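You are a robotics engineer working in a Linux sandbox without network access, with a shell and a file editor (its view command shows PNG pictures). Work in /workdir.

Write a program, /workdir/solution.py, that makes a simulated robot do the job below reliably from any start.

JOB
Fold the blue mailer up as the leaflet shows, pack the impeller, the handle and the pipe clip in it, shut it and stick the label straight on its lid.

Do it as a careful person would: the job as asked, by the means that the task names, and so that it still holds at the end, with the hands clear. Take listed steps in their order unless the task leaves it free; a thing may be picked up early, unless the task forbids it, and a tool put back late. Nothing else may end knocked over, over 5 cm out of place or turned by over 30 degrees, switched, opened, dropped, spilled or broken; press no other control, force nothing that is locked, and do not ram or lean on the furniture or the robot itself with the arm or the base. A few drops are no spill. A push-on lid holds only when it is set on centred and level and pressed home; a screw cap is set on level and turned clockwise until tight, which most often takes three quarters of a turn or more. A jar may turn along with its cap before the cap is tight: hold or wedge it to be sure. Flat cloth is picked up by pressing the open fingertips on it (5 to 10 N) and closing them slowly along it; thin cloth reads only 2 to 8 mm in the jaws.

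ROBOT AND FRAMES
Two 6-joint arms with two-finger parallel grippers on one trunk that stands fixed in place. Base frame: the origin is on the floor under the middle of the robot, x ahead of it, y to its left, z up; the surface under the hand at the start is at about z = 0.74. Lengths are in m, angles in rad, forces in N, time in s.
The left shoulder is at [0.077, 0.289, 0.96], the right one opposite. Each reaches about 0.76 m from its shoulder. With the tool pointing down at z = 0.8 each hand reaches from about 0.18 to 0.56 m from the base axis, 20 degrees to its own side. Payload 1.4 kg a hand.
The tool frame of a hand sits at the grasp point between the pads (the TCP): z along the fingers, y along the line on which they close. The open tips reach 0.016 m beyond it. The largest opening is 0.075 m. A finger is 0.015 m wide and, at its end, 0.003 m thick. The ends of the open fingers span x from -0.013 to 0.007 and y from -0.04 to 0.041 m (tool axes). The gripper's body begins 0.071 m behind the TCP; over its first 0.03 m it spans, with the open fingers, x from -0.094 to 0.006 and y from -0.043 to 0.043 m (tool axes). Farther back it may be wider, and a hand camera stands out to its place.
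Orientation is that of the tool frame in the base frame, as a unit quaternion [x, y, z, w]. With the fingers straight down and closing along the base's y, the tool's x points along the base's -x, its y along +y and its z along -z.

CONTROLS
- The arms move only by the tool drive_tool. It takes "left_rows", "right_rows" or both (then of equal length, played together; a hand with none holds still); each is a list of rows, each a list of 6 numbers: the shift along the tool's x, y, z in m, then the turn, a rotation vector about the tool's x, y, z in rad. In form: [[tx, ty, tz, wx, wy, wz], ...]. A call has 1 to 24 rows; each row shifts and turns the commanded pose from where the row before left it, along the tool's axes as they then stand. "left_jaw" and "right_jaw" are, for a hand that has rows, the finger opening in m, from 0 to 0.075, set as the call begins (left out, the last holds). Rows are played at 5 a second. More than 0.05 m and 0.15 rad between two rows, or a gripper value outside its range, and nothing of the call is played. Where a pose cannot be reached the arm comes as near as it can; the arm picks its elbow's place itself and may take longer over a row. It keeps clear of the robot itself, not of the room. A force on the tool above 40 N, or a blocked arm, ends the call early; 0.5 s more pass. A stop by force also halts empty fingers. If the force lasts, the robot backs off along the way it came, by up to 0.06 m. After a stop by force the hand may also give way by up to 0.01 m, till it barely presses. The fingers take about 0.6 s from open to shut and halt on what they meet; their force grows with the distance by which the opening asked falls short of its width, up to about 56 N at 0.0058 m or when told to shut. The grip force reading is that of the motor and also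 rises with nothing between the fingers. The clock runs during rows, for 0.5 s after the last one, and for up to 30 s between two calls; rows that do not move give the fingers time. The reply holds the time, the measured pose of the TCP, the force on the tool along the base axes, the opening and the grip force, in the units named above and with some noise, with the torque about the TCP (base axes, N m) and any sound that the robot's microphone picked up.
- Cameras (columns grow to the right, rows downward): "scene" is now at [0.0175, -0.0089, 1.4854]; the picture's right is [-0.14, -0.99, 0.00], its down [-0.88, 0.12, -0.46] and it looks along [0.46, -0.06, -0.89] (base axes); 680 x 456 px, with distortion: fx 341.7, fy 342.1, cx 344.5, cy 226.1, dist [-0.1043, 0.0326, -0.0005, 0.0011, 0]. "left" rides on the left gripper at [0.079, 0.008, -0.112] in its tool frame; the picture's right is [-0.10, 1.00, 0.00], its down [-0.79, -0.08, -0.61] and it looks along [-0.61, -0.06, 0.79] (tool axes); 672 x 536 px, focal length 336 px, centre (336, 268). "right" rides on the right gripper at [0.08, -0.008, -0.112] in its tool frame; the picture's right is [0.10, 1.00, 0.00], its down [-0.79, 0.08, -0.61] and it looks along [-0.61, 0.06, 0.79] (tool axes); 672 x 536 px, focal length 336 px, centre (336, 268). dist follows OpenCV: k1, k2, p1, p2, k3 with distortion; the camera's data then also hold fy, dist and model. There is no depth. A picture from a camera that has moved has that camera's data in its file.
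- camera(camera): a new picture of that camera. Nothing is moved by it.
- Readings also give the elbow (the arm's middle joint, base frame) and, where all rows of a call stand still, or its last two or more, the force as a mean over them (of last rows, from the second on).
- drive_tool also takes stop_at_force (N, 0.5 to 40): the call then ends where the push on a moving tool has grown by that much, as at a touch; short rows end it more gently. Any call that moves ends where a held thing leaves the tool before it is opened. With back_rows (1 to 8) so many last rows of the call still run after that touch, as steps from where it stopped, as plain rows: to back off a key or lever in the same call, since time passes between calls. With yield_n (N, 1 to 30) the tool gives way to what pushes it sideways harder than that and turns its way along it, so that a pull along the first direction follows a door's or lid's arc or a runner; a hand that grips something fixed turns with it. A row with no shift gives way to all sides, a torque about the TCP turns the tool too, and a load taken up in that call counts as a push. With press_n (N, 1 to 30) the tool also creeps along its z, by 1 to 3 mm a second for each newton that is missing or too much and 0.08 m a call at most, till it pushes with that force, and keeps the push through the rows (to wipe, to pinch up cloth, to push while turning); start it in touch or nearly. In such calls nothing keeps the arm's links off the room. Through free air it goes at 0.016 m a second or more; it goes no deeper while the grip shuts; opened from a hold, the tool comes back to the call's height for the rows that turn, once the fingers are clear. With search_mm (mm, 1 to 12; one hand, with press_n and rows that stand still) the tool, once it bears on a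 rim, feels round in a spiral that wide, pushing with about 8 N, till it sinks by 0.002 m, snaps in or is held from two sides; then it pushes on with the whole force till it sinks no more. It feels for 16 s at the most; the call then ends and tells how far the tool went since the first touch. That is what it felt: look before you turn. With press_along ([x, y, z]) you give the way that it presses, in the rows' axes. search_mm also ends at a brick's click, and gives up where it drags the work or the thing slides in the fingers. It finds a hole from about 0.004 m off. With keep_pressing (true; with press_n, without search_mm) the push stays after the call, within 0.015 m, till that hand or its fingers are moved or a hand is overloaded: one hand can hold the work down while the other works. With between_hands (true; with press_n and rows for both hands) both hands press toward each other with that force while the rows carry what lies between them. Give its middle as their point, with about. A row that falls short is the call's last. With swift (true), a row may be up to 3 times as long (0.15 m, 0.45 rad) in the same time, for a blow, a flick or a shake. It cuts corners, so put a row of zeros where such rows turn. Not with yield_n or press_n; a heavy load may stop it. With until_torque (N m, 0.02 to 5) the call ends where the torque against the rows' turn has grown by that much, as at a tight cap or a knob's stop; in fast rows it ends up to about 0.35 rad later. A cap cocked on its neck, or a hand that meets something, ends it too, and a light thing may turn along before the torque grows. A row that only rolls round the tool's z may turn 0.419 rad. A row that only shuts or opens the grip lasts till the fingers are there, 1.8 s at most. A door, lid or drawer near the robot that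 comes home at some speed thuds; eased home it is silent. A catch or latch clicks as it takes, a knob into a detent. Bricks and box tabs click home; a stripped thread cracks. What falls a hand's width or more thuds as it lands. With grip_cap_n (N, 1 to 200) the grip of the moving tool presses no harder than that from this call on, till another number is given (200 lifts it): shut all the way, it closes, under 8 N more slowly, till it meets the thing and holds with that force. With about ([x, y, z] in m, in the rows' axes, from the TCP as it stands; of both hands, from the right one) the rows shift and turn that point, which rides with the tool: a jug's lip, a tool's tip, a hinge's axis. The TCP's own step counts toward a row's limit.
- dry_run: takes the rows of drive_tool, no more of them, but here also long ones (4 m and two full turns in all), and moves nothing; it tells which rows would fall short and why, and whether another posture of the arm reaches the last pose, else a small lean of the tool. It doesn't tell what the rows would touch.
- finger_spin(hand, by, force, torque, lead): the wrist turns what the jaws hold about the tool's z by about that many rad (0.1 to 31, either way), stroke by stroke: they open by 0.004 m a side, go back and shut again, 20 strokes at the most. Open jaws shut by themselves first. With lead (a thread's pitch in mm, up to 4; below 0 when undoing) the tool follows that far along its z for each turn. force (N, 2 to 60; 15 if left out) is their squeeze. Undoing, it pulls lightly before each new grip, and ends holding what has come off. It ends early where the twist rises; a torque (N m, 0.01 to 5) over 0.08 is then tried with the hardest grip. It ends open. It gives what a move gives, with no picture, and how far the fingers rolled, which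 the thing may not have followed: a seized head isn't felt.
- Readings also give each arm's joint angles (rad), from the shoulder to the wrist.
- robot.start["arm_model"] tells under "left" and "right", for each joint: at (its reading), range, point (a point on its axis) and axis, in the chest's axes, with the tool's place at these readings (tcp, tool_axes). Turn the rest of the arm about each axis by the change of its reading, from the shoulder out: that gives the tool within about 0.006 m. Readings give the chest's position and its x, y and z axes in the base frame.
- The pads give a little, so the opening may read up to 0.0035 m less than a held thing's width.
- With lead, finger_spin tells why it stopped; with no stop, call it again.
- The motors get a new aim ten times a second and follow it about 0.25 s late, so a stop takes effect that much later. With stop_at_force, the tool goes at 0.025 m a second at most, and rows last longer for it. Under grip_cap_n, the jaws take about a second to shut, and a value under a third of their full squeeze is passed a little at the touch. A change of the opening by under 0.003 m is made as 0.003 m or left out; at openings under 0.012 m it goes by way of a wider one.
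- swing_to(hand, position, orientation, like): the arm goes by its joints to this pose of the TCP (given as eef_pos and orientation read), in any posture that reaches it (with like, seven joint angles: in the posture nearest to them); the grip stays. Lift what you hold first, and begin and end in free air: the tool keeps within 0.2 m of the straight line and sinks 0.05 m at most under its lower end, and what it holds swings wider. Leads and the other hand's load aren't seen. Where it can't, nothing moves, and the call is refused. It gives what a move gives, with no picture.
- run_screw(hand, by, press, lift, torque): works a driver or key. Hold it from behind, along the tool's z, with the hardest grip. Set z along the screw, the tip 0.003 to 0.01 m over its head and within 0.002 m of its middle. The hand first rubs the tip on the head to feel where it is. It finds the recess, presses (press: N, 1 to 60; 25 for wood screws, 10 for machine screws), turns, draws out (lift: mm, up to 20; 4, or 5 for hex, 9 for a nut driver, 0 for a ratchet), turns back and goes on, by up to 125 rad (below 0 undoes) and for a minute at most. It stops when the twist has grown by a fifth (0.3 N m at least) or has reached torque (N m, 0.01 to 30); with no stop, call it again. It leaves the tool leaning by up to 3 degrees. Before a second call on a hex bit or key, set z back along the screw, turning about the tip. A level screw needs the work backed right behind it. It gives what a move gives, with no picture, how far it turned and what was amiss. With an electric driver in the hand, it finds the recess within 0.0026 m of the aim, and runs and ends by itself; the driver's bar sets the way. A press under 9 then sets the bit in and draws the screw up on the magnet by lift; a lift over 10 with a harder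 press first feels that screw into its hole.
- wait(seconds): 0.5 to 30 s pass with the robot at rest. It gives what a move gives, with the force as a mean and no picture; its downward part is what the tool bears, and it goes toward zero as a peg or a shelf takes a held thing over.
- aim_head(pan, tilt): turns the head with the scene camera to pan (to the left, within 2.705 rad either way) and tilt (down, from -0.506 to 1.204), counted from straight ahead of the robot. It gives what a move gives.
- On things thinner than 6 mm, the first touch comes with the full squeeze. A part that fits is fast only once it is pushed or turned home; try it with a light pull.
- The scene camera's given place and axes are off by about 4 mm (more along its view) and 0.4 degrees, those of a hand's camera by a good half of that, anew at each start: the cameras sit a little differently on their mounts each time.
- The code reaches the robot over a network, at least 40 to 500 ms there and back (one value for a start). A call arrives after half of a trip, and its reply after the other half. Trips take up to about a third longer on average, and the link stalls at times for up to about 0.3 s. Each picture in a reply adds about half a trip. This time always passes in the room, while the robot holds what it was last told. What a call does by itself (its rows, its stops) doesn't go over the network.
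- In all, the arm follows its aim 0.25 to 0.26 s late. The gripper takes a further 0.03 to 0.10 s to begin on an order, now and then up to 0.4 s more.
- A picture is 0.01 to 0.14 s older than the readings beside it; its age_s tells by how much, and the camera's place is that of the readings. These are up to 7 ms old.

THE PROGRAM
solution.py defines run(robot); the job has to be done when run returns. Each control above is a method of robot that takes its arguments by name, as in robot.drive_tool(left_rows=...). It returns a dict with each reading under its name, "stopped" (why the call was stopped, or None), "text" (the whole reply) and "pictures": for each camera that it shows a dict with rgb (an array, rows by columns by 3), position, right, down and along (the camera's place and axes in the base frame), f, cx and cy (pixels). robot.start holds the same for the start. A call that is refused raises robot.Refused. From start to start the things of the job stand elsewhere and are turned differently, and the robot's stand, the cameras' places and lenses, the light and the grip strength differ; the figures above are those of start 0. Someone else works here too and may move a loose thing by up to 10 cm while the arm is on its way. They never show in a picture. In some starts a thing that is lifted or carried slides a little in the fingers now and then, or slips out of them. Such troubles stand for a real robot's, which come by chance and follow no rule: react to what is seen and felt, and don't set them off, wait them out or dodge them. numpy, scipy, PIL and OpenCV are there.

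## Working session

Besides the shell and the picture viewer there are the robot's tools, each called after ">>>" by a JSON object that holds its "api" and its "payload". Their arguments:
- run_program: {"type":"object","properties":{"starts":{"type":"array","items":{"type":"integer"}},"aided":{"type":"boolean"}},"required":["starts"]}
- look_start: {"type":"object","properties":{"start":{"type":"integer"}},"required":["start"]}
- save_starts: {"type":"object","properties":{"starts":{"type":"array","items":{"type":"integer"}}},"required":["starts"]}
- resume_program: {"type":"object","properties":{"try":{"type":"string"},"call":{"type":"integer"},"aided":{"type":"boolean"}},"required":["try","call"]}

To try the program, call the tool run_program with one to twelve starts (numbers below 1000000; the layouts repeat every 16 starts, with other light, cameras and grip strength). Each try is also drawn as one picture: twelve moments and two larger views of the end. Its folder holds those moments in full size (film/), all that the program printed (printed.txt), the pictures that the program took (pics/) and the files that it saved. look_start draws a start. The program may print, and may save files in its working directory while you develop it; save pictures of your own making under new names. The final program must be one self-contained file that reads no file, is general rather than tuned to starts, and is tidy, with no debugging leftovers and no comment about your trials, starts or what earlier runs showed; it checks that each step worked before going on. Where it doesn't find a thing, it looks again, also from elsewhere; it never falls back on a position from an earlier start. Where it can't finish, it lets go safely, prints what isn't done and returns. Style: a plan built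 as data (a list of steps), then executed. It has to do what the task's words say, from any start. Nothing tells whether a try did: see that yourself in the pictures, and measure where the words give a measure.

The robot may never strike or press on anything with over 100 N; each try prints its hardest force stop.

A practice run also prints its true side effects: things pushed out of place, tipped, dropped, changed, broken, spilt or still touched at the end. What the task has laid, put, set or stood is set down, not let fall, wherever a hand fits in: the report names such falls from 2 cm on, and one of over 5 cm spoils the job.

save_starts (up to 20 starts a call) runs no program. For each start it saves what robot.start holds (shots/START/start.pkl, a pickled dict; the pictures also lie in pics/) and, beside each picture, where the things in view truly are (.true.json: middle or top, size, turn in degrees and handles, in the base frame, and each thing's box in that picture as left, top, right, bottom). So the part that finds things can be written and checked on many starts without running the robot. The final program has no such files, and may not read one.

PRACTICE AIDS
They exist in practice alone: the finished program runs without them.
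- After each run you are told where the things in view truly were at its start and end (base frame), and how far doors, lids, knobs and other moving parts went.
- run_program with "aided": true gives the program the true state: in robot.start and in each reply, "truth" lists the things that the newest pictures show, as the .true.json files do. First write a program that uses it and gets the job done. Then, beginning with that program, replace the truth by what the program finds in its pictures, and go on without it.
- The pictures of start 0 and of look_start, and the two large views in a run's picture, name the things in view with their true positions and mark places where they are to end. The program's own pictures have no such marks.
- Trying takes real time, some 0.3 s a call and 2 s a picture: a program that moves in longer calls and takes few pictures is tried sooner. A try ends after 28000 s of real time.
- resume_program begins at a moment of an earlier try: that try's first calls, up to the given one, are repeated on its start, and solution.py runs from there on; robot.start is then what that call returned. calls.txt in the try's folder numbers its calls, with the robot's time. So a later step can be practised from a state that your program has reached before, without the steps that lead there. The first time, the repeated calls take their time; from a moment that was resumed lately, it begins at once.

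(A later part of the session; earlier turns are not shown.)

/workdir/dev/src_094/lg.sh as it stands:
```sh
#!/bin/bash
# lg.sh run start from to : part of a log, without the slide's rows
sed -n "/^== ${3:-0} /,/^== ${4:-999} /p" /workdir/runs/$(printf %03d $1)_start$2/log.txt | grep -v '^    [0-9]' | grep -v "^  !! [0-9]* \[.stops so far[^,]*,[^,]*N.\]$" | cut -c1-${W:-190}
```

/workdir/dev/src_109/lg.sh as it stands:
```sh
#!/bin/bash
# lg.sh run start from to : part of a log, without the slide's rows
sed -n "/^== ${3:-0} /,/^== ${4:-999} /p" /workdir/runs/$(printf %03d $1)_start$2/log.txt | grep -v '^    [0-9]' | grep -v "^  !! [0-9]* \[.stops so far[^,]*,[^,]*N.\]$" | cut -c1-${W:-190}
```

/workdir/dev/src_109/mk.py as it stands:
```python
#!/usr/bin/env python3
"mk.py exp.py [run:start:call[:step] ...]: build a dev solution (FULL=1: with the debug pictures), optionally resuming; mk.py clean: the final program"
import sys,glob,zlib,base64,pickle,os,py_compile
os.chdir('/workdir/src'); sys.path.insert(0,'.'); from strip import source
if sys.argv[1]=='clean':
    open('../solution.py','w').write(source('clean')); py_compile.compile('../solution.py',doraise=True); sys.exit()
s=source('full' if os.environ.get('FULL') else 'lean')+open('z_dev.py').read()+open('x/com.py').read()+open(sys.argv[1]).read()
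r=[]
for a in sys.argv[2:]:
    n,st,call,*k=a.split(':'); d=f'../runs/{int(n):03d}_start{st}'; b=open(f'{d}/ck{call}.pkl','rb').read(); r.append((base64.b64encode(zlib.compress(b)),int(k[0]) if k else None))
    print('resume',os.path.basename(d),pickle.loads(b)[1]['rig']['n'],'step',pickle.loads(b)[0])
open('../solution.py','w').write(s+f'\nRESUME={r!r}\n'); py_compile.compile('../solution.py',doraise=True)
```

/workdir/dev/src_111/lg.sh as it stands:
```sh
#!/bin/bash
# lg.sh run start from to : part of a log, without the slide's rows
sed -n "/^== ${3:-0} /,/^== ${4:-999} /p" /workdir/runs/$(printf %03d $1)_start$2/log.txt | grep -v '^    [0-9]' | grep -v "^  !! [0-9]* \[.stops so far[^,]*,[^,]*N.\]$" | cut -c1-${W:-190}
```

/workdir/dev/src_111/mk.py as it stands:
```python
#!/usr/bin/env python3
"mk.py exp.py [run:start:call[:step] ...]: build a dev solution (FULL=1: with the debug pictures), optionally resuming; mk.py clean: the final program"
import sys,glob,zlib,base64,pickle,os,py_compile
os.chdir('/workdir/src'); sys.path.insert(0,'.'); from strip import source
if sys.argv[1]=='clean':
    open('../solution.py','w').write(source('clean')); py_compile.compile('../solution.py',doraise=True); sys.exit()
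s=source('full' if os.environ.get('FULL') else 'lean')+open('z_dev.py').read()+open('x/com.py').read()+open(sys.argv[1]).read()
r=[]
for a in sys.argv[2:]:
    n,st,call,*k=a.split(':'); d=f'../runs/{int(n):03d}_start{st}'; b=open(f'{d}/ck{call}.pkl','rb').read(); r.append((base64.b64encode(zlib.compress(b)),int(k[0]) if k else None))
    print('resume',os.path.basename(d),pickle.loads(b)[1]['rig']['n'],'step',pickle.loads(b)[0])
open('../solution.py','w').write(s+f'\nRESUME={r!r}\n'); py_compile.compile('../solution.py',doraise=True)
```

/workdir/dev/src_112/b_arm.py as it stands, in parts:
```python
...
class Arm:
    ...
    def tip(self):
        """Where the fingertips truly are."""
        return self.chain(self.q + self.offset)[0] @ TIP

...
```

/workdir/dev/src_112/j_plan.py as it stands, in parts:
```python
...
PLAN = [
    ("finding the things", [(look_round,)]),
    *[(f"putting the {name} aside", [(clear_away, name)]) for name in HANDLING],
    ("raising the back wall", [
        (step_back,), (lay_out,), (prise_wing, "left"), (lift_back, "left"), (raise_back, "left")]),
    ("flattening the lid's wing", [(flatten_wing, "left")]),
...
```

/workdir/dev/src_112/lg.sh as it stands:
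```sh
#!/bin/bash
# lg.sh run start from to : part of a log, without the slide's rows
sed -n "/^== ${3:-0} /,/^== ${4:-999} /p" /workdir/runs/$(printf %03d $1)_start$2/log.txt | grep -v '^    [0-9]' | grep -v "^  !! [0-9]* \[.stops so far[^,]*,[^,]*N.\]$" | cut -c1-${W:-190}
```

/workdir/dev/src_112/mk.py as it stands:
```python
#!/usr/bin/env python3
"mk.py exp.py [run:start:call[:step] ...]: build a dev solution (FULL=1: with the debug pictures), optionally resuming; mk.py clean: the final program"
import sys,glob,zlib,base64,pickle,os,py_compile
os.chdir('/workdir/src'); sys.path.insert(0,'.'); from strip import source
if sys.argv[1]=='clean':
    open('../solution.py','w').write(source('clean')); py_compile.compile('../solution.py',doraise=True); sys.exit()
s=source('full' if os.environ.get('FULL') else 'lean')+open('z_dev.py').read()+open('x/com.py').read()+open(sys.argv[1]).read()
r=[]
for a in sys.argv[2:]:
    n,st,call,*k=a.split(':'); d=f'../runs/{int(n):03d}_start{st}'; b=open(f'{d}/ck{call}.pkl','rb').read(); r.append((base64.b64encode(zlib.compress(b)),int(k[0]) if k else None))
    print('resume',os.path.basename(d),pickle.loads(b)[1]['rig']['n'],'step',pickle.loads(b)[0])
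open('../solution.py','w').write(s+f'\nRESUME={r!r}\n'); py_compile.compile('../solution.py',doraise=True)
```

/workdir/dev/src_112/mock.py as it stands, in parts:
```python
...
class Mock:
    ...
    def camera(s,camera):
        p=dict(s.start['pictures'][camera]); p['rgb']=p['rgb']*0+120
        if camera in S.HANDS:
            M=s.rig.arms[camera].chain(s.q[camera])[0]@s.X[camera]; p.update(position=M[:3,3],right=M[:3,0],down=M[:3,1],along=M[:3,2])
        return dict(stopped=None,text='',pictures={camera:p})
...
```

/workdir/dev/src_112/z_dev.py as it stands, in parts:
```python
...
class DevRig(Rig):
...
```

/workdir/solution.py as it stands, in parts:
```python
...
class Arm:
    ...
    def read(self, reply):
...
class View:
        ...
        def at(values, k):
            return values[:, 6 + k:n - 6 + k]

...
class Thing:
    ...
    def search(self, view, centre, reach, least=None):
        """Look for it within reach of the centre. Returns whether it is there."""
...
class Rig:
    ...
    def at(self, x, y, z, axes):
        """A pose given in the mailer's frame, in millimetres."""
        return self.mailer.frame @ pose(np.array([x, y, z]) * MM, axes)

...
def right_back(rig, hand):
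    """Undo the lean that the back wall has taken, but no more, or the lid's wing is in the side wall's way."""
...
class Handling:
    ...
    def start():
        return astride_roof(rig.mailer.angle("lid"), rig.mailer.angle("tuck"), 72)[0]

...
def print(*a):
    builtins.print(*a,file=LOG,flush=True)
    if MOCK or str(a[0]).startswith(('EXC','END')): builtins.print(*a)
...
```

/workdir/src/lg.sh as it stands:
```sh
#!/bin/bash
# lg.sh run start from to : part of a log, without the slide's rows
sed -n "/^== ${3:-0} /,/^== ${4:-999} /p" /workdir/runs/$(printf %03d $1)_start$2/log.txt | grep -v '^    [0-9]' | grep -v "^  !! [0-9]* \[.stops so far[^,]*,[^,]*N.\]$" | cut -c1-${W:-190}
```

```bash
cd /workdir; cp dev/clean_112.py solution.py; cat > /tmp/curl.py <<'E'
import re,glob,sys
for d in sorted(glob.glob('/workdir/runs/*_start*')):
    if int(d.split('/')[-1][:3])<int(sys.argv[1]): continue
    try: L=open(d+'/log.txt').read()
    except: continue
    m=re.search(r'== \d+ curl_wall left',L); w=re.search(r'== \d+ wipe_wall left',L); k=re.search(r'== \d+ lock_wall left.*?\n(.*?)\n== ',L,re.S)
    if not(m and w and k): continue
    def last(n,e):
        r=re.findall(rf' {n}=(-?\d+)',L[:e]); return r[-1] if r else '?'
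    est=re.findall(r'measure back likely \d+ -> ([\d.]+)\S* true (\S+)',L[:m.start()])[-1]
    rb=re.search(r'== 18 right_back.*?\n(.*?)== 19',L,re.S); arcs=re.findall(r'arc (\d+) now (\d+)',rb.group(1)) if rb else ''
    print(d[-12:],'est',*est,'arcs',[a for a,_ in arcs],'| pre back',last('back',m.start()),'lid',last('lid',m.start()),'lw',last('lw',m.start()),'lbe',last('lbe',m.start()),'front',last('front',m.start()),'| up back',last('back',w.start()),'lw',last('lw',w.start()),'| wiped back',last('back',k.start()),'front',last('front',k.start()),'lt',last('lt',k.start()),'li',last('li',k.start()),'| seats',len(re.findall(r'^press',k.group(1),re.M)),len(re.findall(r'^eased 13',k.group(1),re.M)))
E
python3 /tmp/curl.py 99
```

```text
110_start143 est 91.9 92.3 arcs ['103'] | pre back 92 lid 2 lw 6 lbe 86 front 87 | up back 72 lw 56 | wiped back 76 front 87 lt 44 li 112 | seats 4 10
110_start147 est 88.8 88.7 arcs ['103'] | pre back 89 lid 2 lw 6 lbe 82 front 86 | up back 84 lw 6 | wiped back 86 front 86 lt 98 li 62 | seats 1 1
110_start148 est 85.5 85.8 arcs ['103'] | pre back 86 lid 2 lw 6 lbe 89 front 88 | up back 86 lw 6 | wiped back 86 front 88 lt 99 li 61 | seats 1 1
110_start150 est 89.1 90.0 arcs ['103'] | pre back 90 lid 1 lw 6 lbe 82 front 88 | up back 86 lw 6 | wiped back 86 front 88 lt 98 li 61 | seats 1 1
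111_start161 est 86.6 87.2 arcs ['92'] | pre back 87 lid -0 lw 6 lbe 83 front 88 | up back 84 lw 6 | wiped back 86 front 88 lt 99 li 60 | seats 1 1
111_start162 est 88.3 88.7 arcs ['92'] | pre back 89 lid 2 lw 6 lbe 81 front 88 | up back 84 lw 6 | wiped back 86 front 88 lt 98 li 61 | seats 1 2
111_start163 est 85.8 85.8 arcs ['92'] | pre back 86 lid 2 lw 7 lbe 84 front 86 | up back 86 lw 7 | wiped back 86 front 87 lt 98 li 62 | seats 1 1
111_start164 est 83.7 84.3 arcs ['92'] | pre back 84 lid 3 lw 7 lbe 83 front 88 | up back 83 lw 7 | wiped back 84 front 88 lt 94 li 65 | seats 1 1
111_start165 est 85.1 85.9 arcs ['92'] | pre back 86 lid -0 lw 6 lbe 89 front 86 | up back 86 lw 6 | wiped back 86 front 86 lt 98 li 60 | seats 1 1
111_start166 est 85.4 85.8 arcs ['92'] | pre back 86 lid 3 lw 6 lbe 83 front 88 | up back 84 lw 6 | wiped back 86 front 88 lt 96 li 64 | seats 1 1
111_start167 est 83.4 84.4 arcs ['92'] | pre back 84 lid -1 lw 7 lbe 85 front 88 | up back 84 lw 7 | wiped back 84 front 88 lt 94 li 66 | seats 1 1
111_start168 est 88.0 88.5 arcs ['92'] | pre back 89 lid 1 lw 6 lbe 82 front 88 | up back 85 lw 6 | wiped back 85 front 88 lt 99 li 60 | seats 1 2
111_start169 est 87.2 87.7 arcs ['92'] | pre back 88 lid 2 lw 6 lbe 83 front 87 | up back 85 lw 6 | wiped back 85 front 87 lt 99 li 62 | seats 1 1
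111_start170 est 85.4 85.7 arcs ['92'] | pre back 86 lid -0 lw 6 lbe 86 front 82 | up back 86 lw 6 | wiped back 86 front 82 lt 67 li 95 | seats 4 10
111_start173 est 87.3 88.0 arcs ['92'] | pre back 90 lid 1 lw 10 lbe 82 front 88 | up back 85 lw 10 | wiped back 85 front 88 lt 98 li 61 | seats 1 1
111_start175 est 85.7 86.0 arcs ['92'] | pre back 86 lid 1 lw 5 lbe 79 front 87 | up back 81 lw 5 | wiped back 83 front 87 lt 85 li 76 | seats 1 1
113_start213 est 85.0 85.7 arcs ['92'] | pre back 86 lid -0 lw 6 lbe 88 front 88 | up back 86 lw 6 | wiped back 86 front 88 lt 99 li 61 | seats 1 1
113_start214 est 84.0 84.4 arcs ['92'] | pre back 84 lid 3 lw 6 lbe 84 front 89 | up back 84 lw 6 | wiped back 84 front 89 lt 98 li 62 | seats 1 1
113_start215 est 86.3 86.8 arcs ['92'] | pre back 87 lid -0 lw 6 lbe 85 front 87 | up back 87 lw 6 | wiped back 87 front 87 lt 98 li 61 | seats 1 1
113_start216 est 87.9 88.7 arcs ['92'] | pre back 88 lid 2 lw 6 lbe 84 front 88 | up back 86 lw 6 | wiped back 86 front 88 lt 99 li 60 | seats 1 1
113_start219 est 83.1 83.7 arcs ['92'] | pre back 84 lid 0 lw 6 lbe 83 front 88 | up back 84 lw 6 | wiped back 84 front 88 lt 92 li 69 | seats 1 1
113_start220 est 87.9 88.5 arcs ['92'] | pre back 88 lid -0 lw 6 lbe 85 front 87 | up back 88 lw 6 | wiped back 88 front 87 lt 99 li 61 | seats 1 2
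113_start222 est 90.4 90.6 arcs ['91'] | pre back 91 lid 2 lw 6 lbe 85 front 89 | up back 78 lw 6 | wiped back 80 front 89 lt 66 li 94 | seats 3 4
113_start223 est 84.8 85.4 arcs ['92'] | pre back 85 lid 2 lw 9 lbe 80 front 88 | up back 81 lw 9 | wiped back 83 front 88 lt 85 li 77 | seats 1 2
113_start224 est 87.4 87.9 arcs ['92'] | pre back 87 lid 1 lw 7 lbe 82 front 88 | up back 84 lw 7 | wiped back 86 front 88 lt 88 li 73 | seats 1 1
113_start227 est 84.8 85.0 arcs ['92'] | pre back 85 lid -0 lw 7 lbe 84 front 86 | up back 85 lw 7 | wiped back 85 front 87 lt 98 li 61 | seats 1 1
113_start239 est 85.9 86.3 arcs ['92'] | pre back 86 lid 1 lw 8 lbe 78 front 88 | up back 80 lw 8 | wiped back 82 front 88 lt 85 li 76 | seats 1 1
113_start243 est 83.5 84.0 arcs ['92'] | pre back 84 lid 1 lw 8 lbe 85 front 86 | up back 84 lw 8 | wiped back 86 front 88 lt 96 li 62 | seats 1 1
```

```bash
cd /workdir/src; cat g_shove.py | sed -n '/^def stroke/,$p'; sed -n '120,131p;310,320p;330,337p' ../runs/113_start239/calls.txt | cut -c1-260; grep -l "blocked" ../runs/1*/log.txt | while read f; do echo $f; grep -B2 "!!.*blocked" $f | cut -c1-170; done
```

```text
def stroke(rig, paths, press, frames):
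    """Come down where the paths begin and follow them, pressing down; then see where the mailer has got to."""
    for hand, path in paths.items():
        rig.show(f"stroke {hand} {press} {carry(inverse(frames[0]),path[0][:3,3])*1e3} {path[0][:3,2]*10} to {frames[-1][:2,3]*1e3} {turn_of(frames[-1])[2]/DEG:.0f}")
        rig.travel(hand, raised(path[0], 90), jaw=0)
        rig.look(hand)
        paths[hand] = path = [rig.mailer.frame @ inverse(frames[0]) @ place for place in path]
        rig.move(hand, raised(path[0], 9), step=15, settle=1)
        rig.move(hand, [path[0]] * 2, step=3, force=np.outer((min(press, 4), press), -UP))
    slide(rig, paths, press)
    rig.show("  end "+" ".join(f"{(rig.arms[h].tip-rig.arms[h].goal)[:3,3]*1e3}" for h in paths))
    rig.mailer.x[PLACE] = *frames[-1][:2, 3], turn_of(frames[-1])[2]
    for hand, path in paths.items():
        here, way = pose(rig.arms[hand].tip[:3, 3], path[-1][:3, :3]), (path[-1] - path[-2])[:3, 3]
        rig.move(hand, [here, pose(0.012 * UP - 0.008 * way / np.linalg.norm(way) * (press < 5)) @ here], step=4,
                 force=[-press / 4 * UP, (0, 0, 0)])
    for hand in paths:
        park(rig, hand)
    rig.find_again(0.03, 12)
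    rig.show("shoved")


def shove(rig, x, y, yaw, within=(12, 3)):
    """Slide the mailer to a place on the table, to within so many mm and degrees."""
    rig.home, goal = (x, y, yaw), pose((x, y, TABLE), about("z", yaw))
    for _ in range(14):
        middle = pose(footing(rig)[1])
        away, turned = np.greater(off_by(rig.mailer.frame @ middle, goal @ middle), within)
        planners = ((away or turned, plan_haul), (turned, plan_push), (away, plan_drag))
        chosen = next(filter(None, (planner(rig, goal) for needed, planner in planners if needed)), None)
        if not chosen:
            break
        stroke(rig, *chosen)
    if not rig.is_home(*np.multiply(within, 2)):
        raise Trouble("the mailer doesn't slide to its place")
120 214.8 s drive_tool
121 216.4 s drive_tool
122 217.7 s drive_tool
123 219.1 s drive_tool
124 221.5 s drive_tool
125 223.7 s drive_tool
126 228.0 s drive_tool
127 229.0 s drive_tool
128 230.2 s drive_tool
129 231.4 s drive_tool
130 231.4 s camera
131 237.8 s drive_tool
310 546.7 s camera
311 548.5 s drive_tool
312 549.5 s drive_tool
313 550.4 s drive_tool
314 552.0 s drive_tool
315 553.6 s drive_tool
316 554.3 s drive_tool
317 556.4 s drive_tool
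318 557.4 s drive_tool
319 559.0 s drive_tool
320 561.4 s drive_tool
330 578.9 s camera
331 580.5 s drive_tool
332 581.5 s drive_tool
333 582.5 s drive_tool
334 584.1 s drive_tool
335 585.8 s drive_tool
336 586.8 s drive_tool
337 588.4 s drive_tool
../runs/111_start175/log.txt
    4 [ 2.5  1.5 25.6] [ 0.7 -0.4 -3. ] -7.1 #122 
  end [ 2.5  1.5 25.6] #122 
  !! 125 ['stopped in row 16 (right hand): the arm was blocked; the commanded pose is now the measured one']
../runs/113_start239/log.txt
    4 [4.7 4.2 6.3] [-0.6 -1.2 -3. ] -1.4 #123 
  end [4.7 4.2 6.3] #123 
  !! 126 ['stopped in row 16 (right hand): the arm was blocked; the commanded pose is now the measured one']
--
== 6 prise_wing left @307 t=539
hold #315 r:[136.8 -16.2   3. ] F[-6 -5 29] j0.0/41 box(326,35,0) e(0,2,1) 
  !! 316 ['stopped in row 1 (right hand): the arm was blocked (hand on something outside); the commanded pose is now the measured one']
  !! 317 ['stopped in row 5 (right hand): the arm was blocked (hand on something outside); the commanded pose is now the measured one']
--
== 5 lay_out @327 t=572 r-res [-37.8 -18.5  50.9 -21.4 -34.9 -10.4]
== 6 prise_wing left @327 t=572 r-res [-37.8 -18.5  50.9 -21.4 -34.9 -10.4]
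  !! 335 ['stopped in row 5 (right hand): the arm was blocked (hand on something outside); the commanded pose is now the measured one']
```

```bash
cd /workdir/src; ./lg.sh 113 239 5 6 | sed -n 10,16p; ls ../runs/113_start239/ck*|xargs -n1 basename | tr '\n' ' '; ls ../runs/113_start239/look1[0-3]*|xargs -n1 basename | tr '\n' ' '; cat > x/r2.py <<'E'
_c=DevRig.call
def call(s,control,**a):
    r=_c(s,control,**a)
    if control=='drive_tool' and 121<=s.n<=128:
        arm=s.arms['right']
        print('EXC',s.n,len(a.get('right_rows',[])),'sent',arm.sent.round(2).tolist(),'q',arm.q.round(2).tolist(),'tip',arm.tip[:3,3].round(3).tolist(),'F',arm.force,r['stopped'])
        if r['stopped']: print('EXC',r['text']); s.robot.camera(camera='scene'); s.robot.camera(camera='right'); raise Stop
    if s.n>128: raise Stop
    return r
DevRig.call=call
DEV=PLAN
E
./mk.py x/r2.py 113:239:73
```

```text
  end [-0.2  0.9  2.4] #106 
shoved #110 box(394,14,223) e(6,1,-360) 
stroke right 3 [ 69. 205.   0.] [ 2.2 -1.3 -9.7] to [411.1  56.8] -120 #110 
  end [4.7 4.2 6.3] #123 
  !! 126 ['stopped in row 16 (right hand): the arm was blocked; the commanded pose is now the measured one']
EXC 5 @127 the move was cut short: stopped in row 16 (right hand): the arm was blocked; the commanded pose is now the mea ['lay_out', 'shove', 'stroke']
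Trouble in raising the back wall: the move was cut short: stopped in row 16 (right hand): the arm was blocked; the commanded pose is now the measured one.
ck0.pkl ck279.pkl ck282.pkl ck29.pkl ck307.pkl ck324.pkl ck327.pkl ck342.pkl ck345.pkl ck370.pkl ck395.pkl ck414.pkl ck458.pkl ck467.pkl ck471.pkl ck49.pkl ck496.pkl ck514.pkl ck524.pkl ck535.pkl ck557.pkl ck576.pkl ck589.pkl ck600.pkl ck601.pkl ck609.pkl ck616.pkl ck620.pkl ck622.pkl ck626.pkl ck629.pkl ck647.pkl ck666.pkl ck679.pkl ck687.pkl ck69.pkl ck697.pkl ck701.pkl ck704.pkl ck706.pkl ck709.pkl ck712.pkl ck716.pkl ck73.pkl ck740.pkl ck766.pkl ck801.pkl ck810.pkl ck824.pkl ck844.pkl ck847.pkl ck856.pkl ck876.pkl ck877.pkl ck880.pkl ck883.pkl ck893.pkl ck9.pkl ck929.pkl ck933.pkl ck953.pkl ck985.pkl look1029.pkl look110.pkl look112.pkl look130.pkl look132.pkl resume 113_start239 73 step 5
```

>>> {"api": "resume_program", "payload": {"try": "113_start239", "call": 73, "aided": true}}

```text
start 239: the program ran to its end; ended at 228 s after 55 calls; force stops 0; side effects: none; picture: runs/116_start239/film.png
truly, at the start (base frame, m): blue mailer middle [0.582, -0.053, 0.741], turned 98.0 degrees; impeller middle [0.429, 0.315, 0.748], turned 42.0 degrees; blue mailer inside top [0.578, -0.053, 0.743], turned 98.0 degrees; handle middle [0.537, 0.282, 0.748], turned -20.0 degrees; pipe clip middle [0.353, 0.228, 0.748], turned -85.0 degrees; label middle [0.389, -0.295, 0.815], turned -82.0 degrees; blue mailer right lid wing middle [0.389, 0.022, 0.741], turned to 0.0 degrees (shut 90.0, open 0.0); label feeder middle [0.426, -0.289, 0.777], turned -82.0 degrees; blue mailer right back ear middle [0.477, 0.043, 0.741], turned to 0.0 degrees (shut 90.0, open 0.0); blue mailer right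 inner wall middle [0.553, 0.142, 0.741], turned to 0.0 degrees (shut 90.0, open 0.0); blue mailer right wall top middle [0.558, 0.105, 0.741], turned to 0.0 degrees (shut 90.0, open 0.0); blue mailer right outer wall middle [0.564, 0.068, 0.741], turned to -0.0 degrees (shut 90.0, open 0.0); blue mailer lid middle [0.404, -0.079, 0.741], turned to -0.0 degrees (shut 90.0, open 0.0); blue mailer tuck flap middle [0.32, -0.091, 0.741], turned to -0.0 degrees (shut 90.0, open 0.0); blue mailer left lid wing middle [0.419, -0.18, 0.741], turned to 0.0 degrees (shut 90.0, open 0.0); blue mailer back wall middle [0.492, -0.066, 0.741], turned to -0.0 degrees (shut 90.0, open 0.0)
truly, at the end (base frame, m): blue mailer middle [0.395, 0.047, 0.742], turned 149.0 degrees; impeller middle [0.439, 0.404, 0.748], turned -35.0 degrees; blue mailer inside top [0.393, 0.044, 0.743], turned 149.0 degrees; handle middle [0.353, 0.411, 0.748], turned 103.0 degrees; pipe clip middle [0.537, 0.412, 0.748], turned -163.0 degrees; label middle [0.389, -0.295, 0.815], turned -82.0 degrees; label feeder middle [0.426, -0.289, 0.777], turned -82.0 degrees; blue mailer tuck flap middle [0.257, -0.179, 0.742], turned to 0.0 degrees (shut 90.0, open 0.0); blue mailer left lid wing middle [0.389, -0.159, 0.742], turned to 0.0 degrees (shut 90.0, open 0.0); blue mailer right front ear middle [0.347, 0.18, 0.742], turned to 0.0 degrees (shut 90.0, open 0.0); blue mailer lid middle [0.302, -0.106, 0.742], turned to 0.0 degrees (shut 90.0, open 0.0); blue mailer right inner wall middle [0.227, 0.149, 0.742], turned to 0.0 degrees (shut 90.0, open 0.0); blue mailer right wall top middle [0.258, 0.13, 0.742], turned to 0.0 degrees (shut 90.0, open 0.0); blue mailer right outer wall middle [0.29,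 0.111, 0.742], turned to -0.0 degrees (shut 90.0, open 0.0); blue mailer right lid wing middle [0.214, -0.053, 0.742], turned to 0.0 degrees (shut 90.0, open 0.0)
truly, parts that move: blue mailer right lid wing turns from 90 (shut) to 0 (open) degrees: 0 at the start, 0 to 0 on the way, 0 at the end; blue mailer right back ear turns from 90 (shut) to 0 (open) degrees: 0 at the start, 0 to 0 on the way, 0 at the end; blue mailer right inner wall turns from 90 (shut) to 0 (open) degrees: 0 at the start, 0 to 0 on the way, 0 at the end; blue mailer right wall top turns from 90 (shut) to 0 (open) degrees: 0 at the start, 0 to 0 on the way, 0 at the end; blue mailer right outer wall turns from 90 (shut) to 0 (open) degrees: -0 at the start, -0 to -0 on the way, -0 at the end; blue mailer lid turns from 90 (shut) to 0 (open) degrees: -0 at the start, -0 to -0 on the way, 0 at the end; blue mailer tuck flap turns from 90 (shut) to 0 (open) degrees: -0 at the start, -0 to -0 on the way, 0 at the end; blue mailer left lid wing turns from 90 (shut) to 0 (open) degrees: 0 at the start, 0 to 0 on the way, 0 at the end
EXC 121 5 sent [0.36, 1.37, 0.51, 1.17, 1.74, 0.82] q [0.36, 1.39, 0.45, 1.16, 1.73, 0.83] tip [0.574, -0.089, 0.753] F [7.5 2.5 0.5] None
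EXC 122 3 sent [0.36, 1.37, 0.51, 1.2, 1.75, 0.82] q [0.36, 1.36, 0.51, 1.2, 1.73, 0.83] tip [0.556, -0.098, 0.754] F [-5.9 -1.9  0. ] None
EXC 123 3 sent [0.36, 1.37, 0.51, 1.18, 1.75, 0.82] q [0.36, 1.36, 0.51, 1.2, 1.73, 0.83] tip [0.557, -0.099, 0.755] F [-4.5 -2.3  0.7] None
EXC 124 9 sent [0.34, 1.21, 0.72, 1.07, 1.74, 0.79] q [0.35, 1.21, 0.77, 1.05, 1.73, 0.81] tip [0.554, -0.105, 0.766] F [-5.5 -2.7 -0.7] None
EXC 125 9 sent [0.36, 1.12, 0.35, 1.48, 1.78, 0.94] q [0.36, 1.16, 0.28, 1.5, 1.76, 0.93] tip [0.558, -0.102, 0.912] F [ 2.2 -0.6  0.1] None
EXC 126 16 sent [-0.52, -0.2, 1.68, 1.26, 1.45, -0.21] q [-0.5, -0.19, 1.75, 1.21, 1.47, -0.19] tip [0.303, -0.418, 1.034] F [-1.3  1.2 -3.2] stopped in row 16 (right hand): the arm was blocked; the commanded pose is now the measured one
EXC t: 227.5
left_eef_pos: [0.2929, 0.4189, 1.0689]
left_orientation: [-0.151, 0.96, 0.064, 0.226]
left_force: [0.4, -0.1, 0.7]
left_mean force: [0.24, 0.22, -1.11]
left_ft_torque: [0.02, -0.01, -0.02]
left_gripper_width: 0.0
left_grasp_force: 44.3
left_joint angles: [-0.454, -0.253, 0.0, 1.712, 1.21, 1.56, -0.14]
left_elbow: [0.018, 0.2801, 1.216]
right_eef_pos: [0.2932, -0.4185, 1.0431]
right_orientation: [0.144, 0.971, -0.017, 0.192]
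right_force: [-1.3, 1.2, -3.2]
right_mean force: [1.01, -0.04, 0.11]
right_ft_torque: [-0.01, -0.09, 0.03]
right_gripper_width: 0.0
right_grasp_force: 40.9
right_joint angles: [-0.503, -0.194, 0.0, 1.751, 1.208, 1.471, -0.187]
right_elbow: [0.0331, -0.285, 1.2189]
right joints allow a turn about the tool's z of: [2.443, -1.92]
chest position: [-0.0001, 0.0002, 0.96]
chest axes: [[1.0, 0.0, 0.0], [0.0, 1.0, 0.0], [0.0, 0.0, 1.0]]
head pan, tilt: [-0.002, 1.079]
stops so far: 1
stopped in row 16 (right hand): the arm was blocked; the commanded pose is now the measured one
END 5 126
```

```bash
cd /workdir/src; cp ../dev/clean_112.py ../solution.py; ./lg.sh 113 243 54 55 | cut -c1-170; cat > /tmp/pinch.py <<'E'
import re,glob,sys,numpy as np
for d in sorted(glob.glob('/workdir/runs/*_start*')):
    if int(d.split('/')[-1][:3])<int(sys.argv[1]): continue
    try: L=open(d+'/log.txt').read()
    except: continue
    for m in re.finditer(r'^pinch \S+ corner (\S+) rise (\d+).*?\n((?:(?!^pinch |^==).*\n)*)',L,re.M):
        b=m.group(3); r=np.radians(int(m.group(2))); lab=re.findall(r'  label (\S+) \[([^\]]*)\]',b); sh=re.search(r'^shut \[([^\]]*)\].* t(\d+) z\[\S+ (\S+)\]',b,re.M); at=re.search(r'^at \[([^\]]*)\]',b,re.M)
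        f=lambda s:np.array(s.split(),float)
        print(d[-12:],int(d.split('start')[1])%16,'c',m.group(1),'rise',m.group(2),'fits',[s for s,_ in lab],'2nd',lab[1][1] if len(lab)>1 else '', 'cross at %.1f'%(f(at.group(1))[0]-f(at.group(1))[2]*np.tan(r)) if at else '','shut %.1f'%(f(sh.group(1))[0]-f(sh.group(1))[2]*np.tan(r)) if sh else '',sh and sh.group(3))
E
python3 /tmp/pinch.py 110
```

```text
== 54 take_label @810 t=1705
back #813 
pinch 7.2 corner -1 rise 30 30 z [ 9.7 -2.6  0. ] x [ 2.6  9.7 -0. ] #814 
lookout True #814 
  label 0.99 [-9.3 -3.7  6.6] [-0.4 -0.2 -1.1] #816 
  label 0.92 [-2.8 -1.1 -2.5] [-0.2 -0.2  0.6] #819 
at [ 15.6 -45.   13.7] meant [ 14.7 -42.    9. ] #824 
EXC 54 @824 the fingers don't get to the label's lip ['take_label']
Trouble in laying the label on the lid: the fingers don't get to the label's lip.
stock front90/? back90/? lid93/? tuck87/? lo89/89.6 lt89/88.3 li89/91.1 lfe89/? lbe89/? lw91/91.5 ro90/? rt90/? ri90/? rfe89/? rbe89/? rw92/? #838 box(398,21,27) e(-10,-2
== 54 take_label @838 t=1761
back #841 
pinch 7.2 corner -1 rise 30 30 z [ 9.7 -2.6  0. ] x [ 2.6  9.7 -0. ] #842 
lookout True #842 
  label 1.00 [-9.  -3.2  3.8] [-0.4  0.2 -1.2] #844 
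  label 0.94 [-3.  -0.1 -2.2] [-0.1 -0.4  0.6] #847 
at [ 14.7 -42.6   9.5] meant [ 14.7 -42.    9. ] #851 
shut [ 15.7 -42.3  10.2] L[ -79. -575.   82.] yaw9 t0 z[0.814, 0.83] f[0.618, -0.506, 0.777] #852 r:[-111.  -627.1   87.3] F[ 0 -5 -2] j0.0/51 
peel [1.8 1.  4.9] L[ -79. -571.   87.] yaw9 t0 z[0.814, 0.841] f[0.618, -0.506, 0.777] #853 r:[-110.5 -623.    96.5] F[ 0 -6 -3] j0.0/51 
peel [ 3.4 -1.  13.8] L[ -79. -571.  102.] yaw8 t24 z[0.815, 0.868] f[0.618, -0.506, 0.777] #854 r:[-111.  -619.5  123.3] F[ 1 -5 -3] j0.0/52 
peel [ 0.2 -0.3 -1.9] L[ -84. -560.  105.] yaw10 t32 z[0.815, 0.874] f[0.618, -0.506, 0.777] #855 r:[-114.7 -610.4  131. ] F[ 0  1 -2] j0.0/52 
peel [-0.8  0.6 -2.7] L[ -92. -555.  138.] yaw15 t44 z[0.842, 0.913] f[0.618, -0.506, 0.777] #856 r:[-115.7 -605.6  163.2] F[-2  8  0] j0.0/51 
  label 0.02 [-0.5  0.1 -0.3] [0.  0.1 0.1] #857 
== 55 lay_label @857 t=1792
110_start143 15 c 1 rise 30 fits ['1.00', '0.95', '0.43'] 2nd -0.4 -1.4 -0.4 cross at 9.5 shut 9.3 0.83
110_start147 3 c -1 rise 30 fits ['0.94', '0.91', '0.03'] 2nd -1.7 -1.9  0.4 cross at 12.0 shut 10.4 0.831
110_start148 4 c 1 rise 45 fits ['1.00', '0.98', '0.05'] 2nd -0.2 -0.9 -0.4 cross at 7.4 shut 8.0 0.837
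110_start150 6 c 1 rise 30 fits ['1.00', '0.99', '0.04'] 2nd -0.4 -0.7 -2.1 cross at 9.2 shut 9.1 0.83
111_start161 1 c 1 rise 30 fits ['1.00', '0.96', '0.09'] 2nd -0.2 -0.6 -0.7 cross at 8.6 shut 8.3 0.831
111_start162 2 c 1 rise 60 fits ['1.00', '1.00', '0.03'] 2nd -0.3 -0.3 -1.  cross at 7.3 shut 6.1 0.842
111_start163 3 c -1 rise 30 fits ['0.70', '0.79', '0.42'] 2nd  5.9  4.6 -4.4 cross at 3.8 shut 7.7 0.824
111_start164 4 c 1 rise 45 fits ['1.00', '1.00', '0.20'] 2nd -0.3  0.2 -0.7 cross at 6.4 shut 6.8 0.837
111_start165 5 c 1 rise 30 fits ['1.00', '0.95', '0.13'] 2nd -1.1  2.   0.7 cross at 8.9 shut 6.8 0.831
111_start166 6 c 1 rise 30 fits ['0.99', '0.95', '0.04'] 2nd  0.8 -0.5 -0.3 cross at 9.1 shut 9.4 0.831
111_start167 7 c 1 rise 30 fits ['1.00', '0.95', '0.07'] 2nd -2.4 -0.1  0.2 cross at 8.4 shut 8.7 0.831
111_start168 8 c 1 rise 60 fits ['1.00', '1.00', '0.03'] 2nd -1.1 -0.8 -1.3 cross at 6.7 shut -6.2 0.842
111_start169 9 c 1 rise 30 fits ['1.00', '1.00', '0.05'] 2nd -0.4 -0.2 -0.3 cross at 9.7 shut 7.1 0.83
111_start170 10 c 1 rise 30 fits ['1.00', '0.95', '0.15'] 2nd -1.   0.7  0.1 cross at 8.7 shut 8.5 0.831
111_start173 13 c 1 rise 30 fits ['0.99', '0.82', '0.13'] 2nd -2.7 -1.   0.6 cross at 8.9 shut 8.4 0.831
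111_start175 15 c 1 rise 30 fits ['1.00', '0.97', '0.38'] 2nd  1.  -1.2 -0.  cross at 9.3 shut 6.9 0.831
113_start213 5 c 1 rise 30 fits ['0.99', '0.93', '0.05'] 2nd -3.  -0.  -0.7 cross at 9.9 shut 10.0 0.831
113_start214 6 c 1 rise 45 fits ['0.62', '0.62', '0.63'] 2nd  -1.8   3.9 -37.6   None
113_start214 6 c 1 rise 45 fits ['0.66', '0.60', '0.66', '0.89', '0.55'] 2nd   0.8   1.4 -37.1 cross at 3.7 shut 3.3 0.816
113_start215 7 c 1 rise 30 fits ['1.00', '0.96', '0.15'] 2nd -2.   1.2  0.2 cross at 9.1 shut 8.6 0.831
113_start216 8 c 1 rise 60 fits ['0.90', '1.00', '0.04'] 2nd -0.6  0.   1.6 cross at 7.0 shut -2.4 0.842
113_start219 11 c 1 rise 60 fits ['0.99', '1.00', '0.08'] 2nd -1.9  2.6 -0.7 cross at 5.8 shut 5.3 0.842
113_start220 12 c 1 rise 45 fits ['1.00', '0.98', '0.29'] 2nd -1.5 -1.2  0.1 cross at 7.2 shut 7.6 0.837
113_start222 14 c 1 rise 30 fits ['1.00', '0.95', '0.09'] 2nd -1.5  1.  -0.7 cross at 9.4 shut 5.6 0.831
113_start223 15 c 1 rise 45 fits ['1.00', '0.99', '0.26'] 2nd -1.4 -1.  -0.6 cross at 7.0 shut 7.1 0.837
113_start224 0 c 1 rise 30 fits ['1.00', '0.93', '0.15'] 2nd -2.3 -0.7 -1.  cross at 9.8 shut 10.1 0.831
113_start227 3 c -1 rise 30 fits ['0.97', '0.86', '0.06'] 2nd -0.2  1.1 -0.8 cross at 11.3 shut 10.3 0.831
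113_start239 15 c 1 rise 30 fits ['0.99', '0.98', '0.30'] 2nd -0.1 -0.5  2.  cross at 9.8 shut 9.6 0.83
113_start243 3 c -1 rise 30 fits ['0.99', '0.92'] 2nd -2.8 -1.1 -2.5 cross at 7.7  None
113_start243 3 c -1 rise 30 fits ['1.00', '0.94', '0.02'] 2nd -3.  -0.1 -2.2 cross at 9.2 shut 9.8 0.83
```

```bash
cd /workdir; ls; ls src src/x dev | head -150; cmp solution.py dev/clean_112.py && echo same; wc -l src/*.py
```

```text
__pycache__
dev
pics
runs
shots
solution.py
src
start0
dev:
an4.py
base0.py
blank.py
build.sh
camu.py
clean_112.py
dp.py
e1.py
e10.py
e11.py
e12.py
e2.py
e3.py
e4.py
e5.py
e6.py
e7.py
e8.py
e9.py
f_fold_tuckedge.py
f_fold_wing.py
fit0.py
flex.py
flex2.py
g2.py
geo.py
items.py
kin0.py
lab1.py
lab2.py
lab3.py
lay.py
lib1.py
main.py
mont.py
p1.py
p2.py
pk.py
pk2.py
pk3.py
src_091
src_093
src_094
src_109
src_111
src_112
t.py
t1.py
t2.py
top.py
tr.py
vis1.py
vis2.py
vis3.py
vis4.py

src:
a_geom.py
b_arm.py
c_model.py
d_track.py
d_xfind.py
e_rig.py
f_fold.py
g_parts.py
g_shove.py
h_shut.py
i_label.py
j_plan.py
lg.sh
log.txt
mk.py
mock.py
rect.py
sh.py
strip.py
x
z_dev.py

src/x:
all.py
com.py
l1.py
l2.py
l3.py
look.py
p1.py
p2.py
r1.py
r2.py
s1.py
t.py
x1.py
x2.py
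x3.py
x4.py
x5.py
x6.py
x7.py
x8.py
same
    91 src/a_geom.py
   183 src/b_arm.py
    94 src/c_model.py
   394 src/d_track.py
   172 src/d_xfind.py
   211 src/e_rig.py
   611 src/f_fold.py
   218 src/g_parts.py
   189 src/g_shove.py
   181 src/h_shut.py
   203 src/i_label.py
   173 src/j_plan.py
    12 src/mk.py
    83 src/mock.py
    16 src/rect.py
    19 src/sh.py
    21 src/strip.py
   113 src/z_dev.py
  2984 total
```

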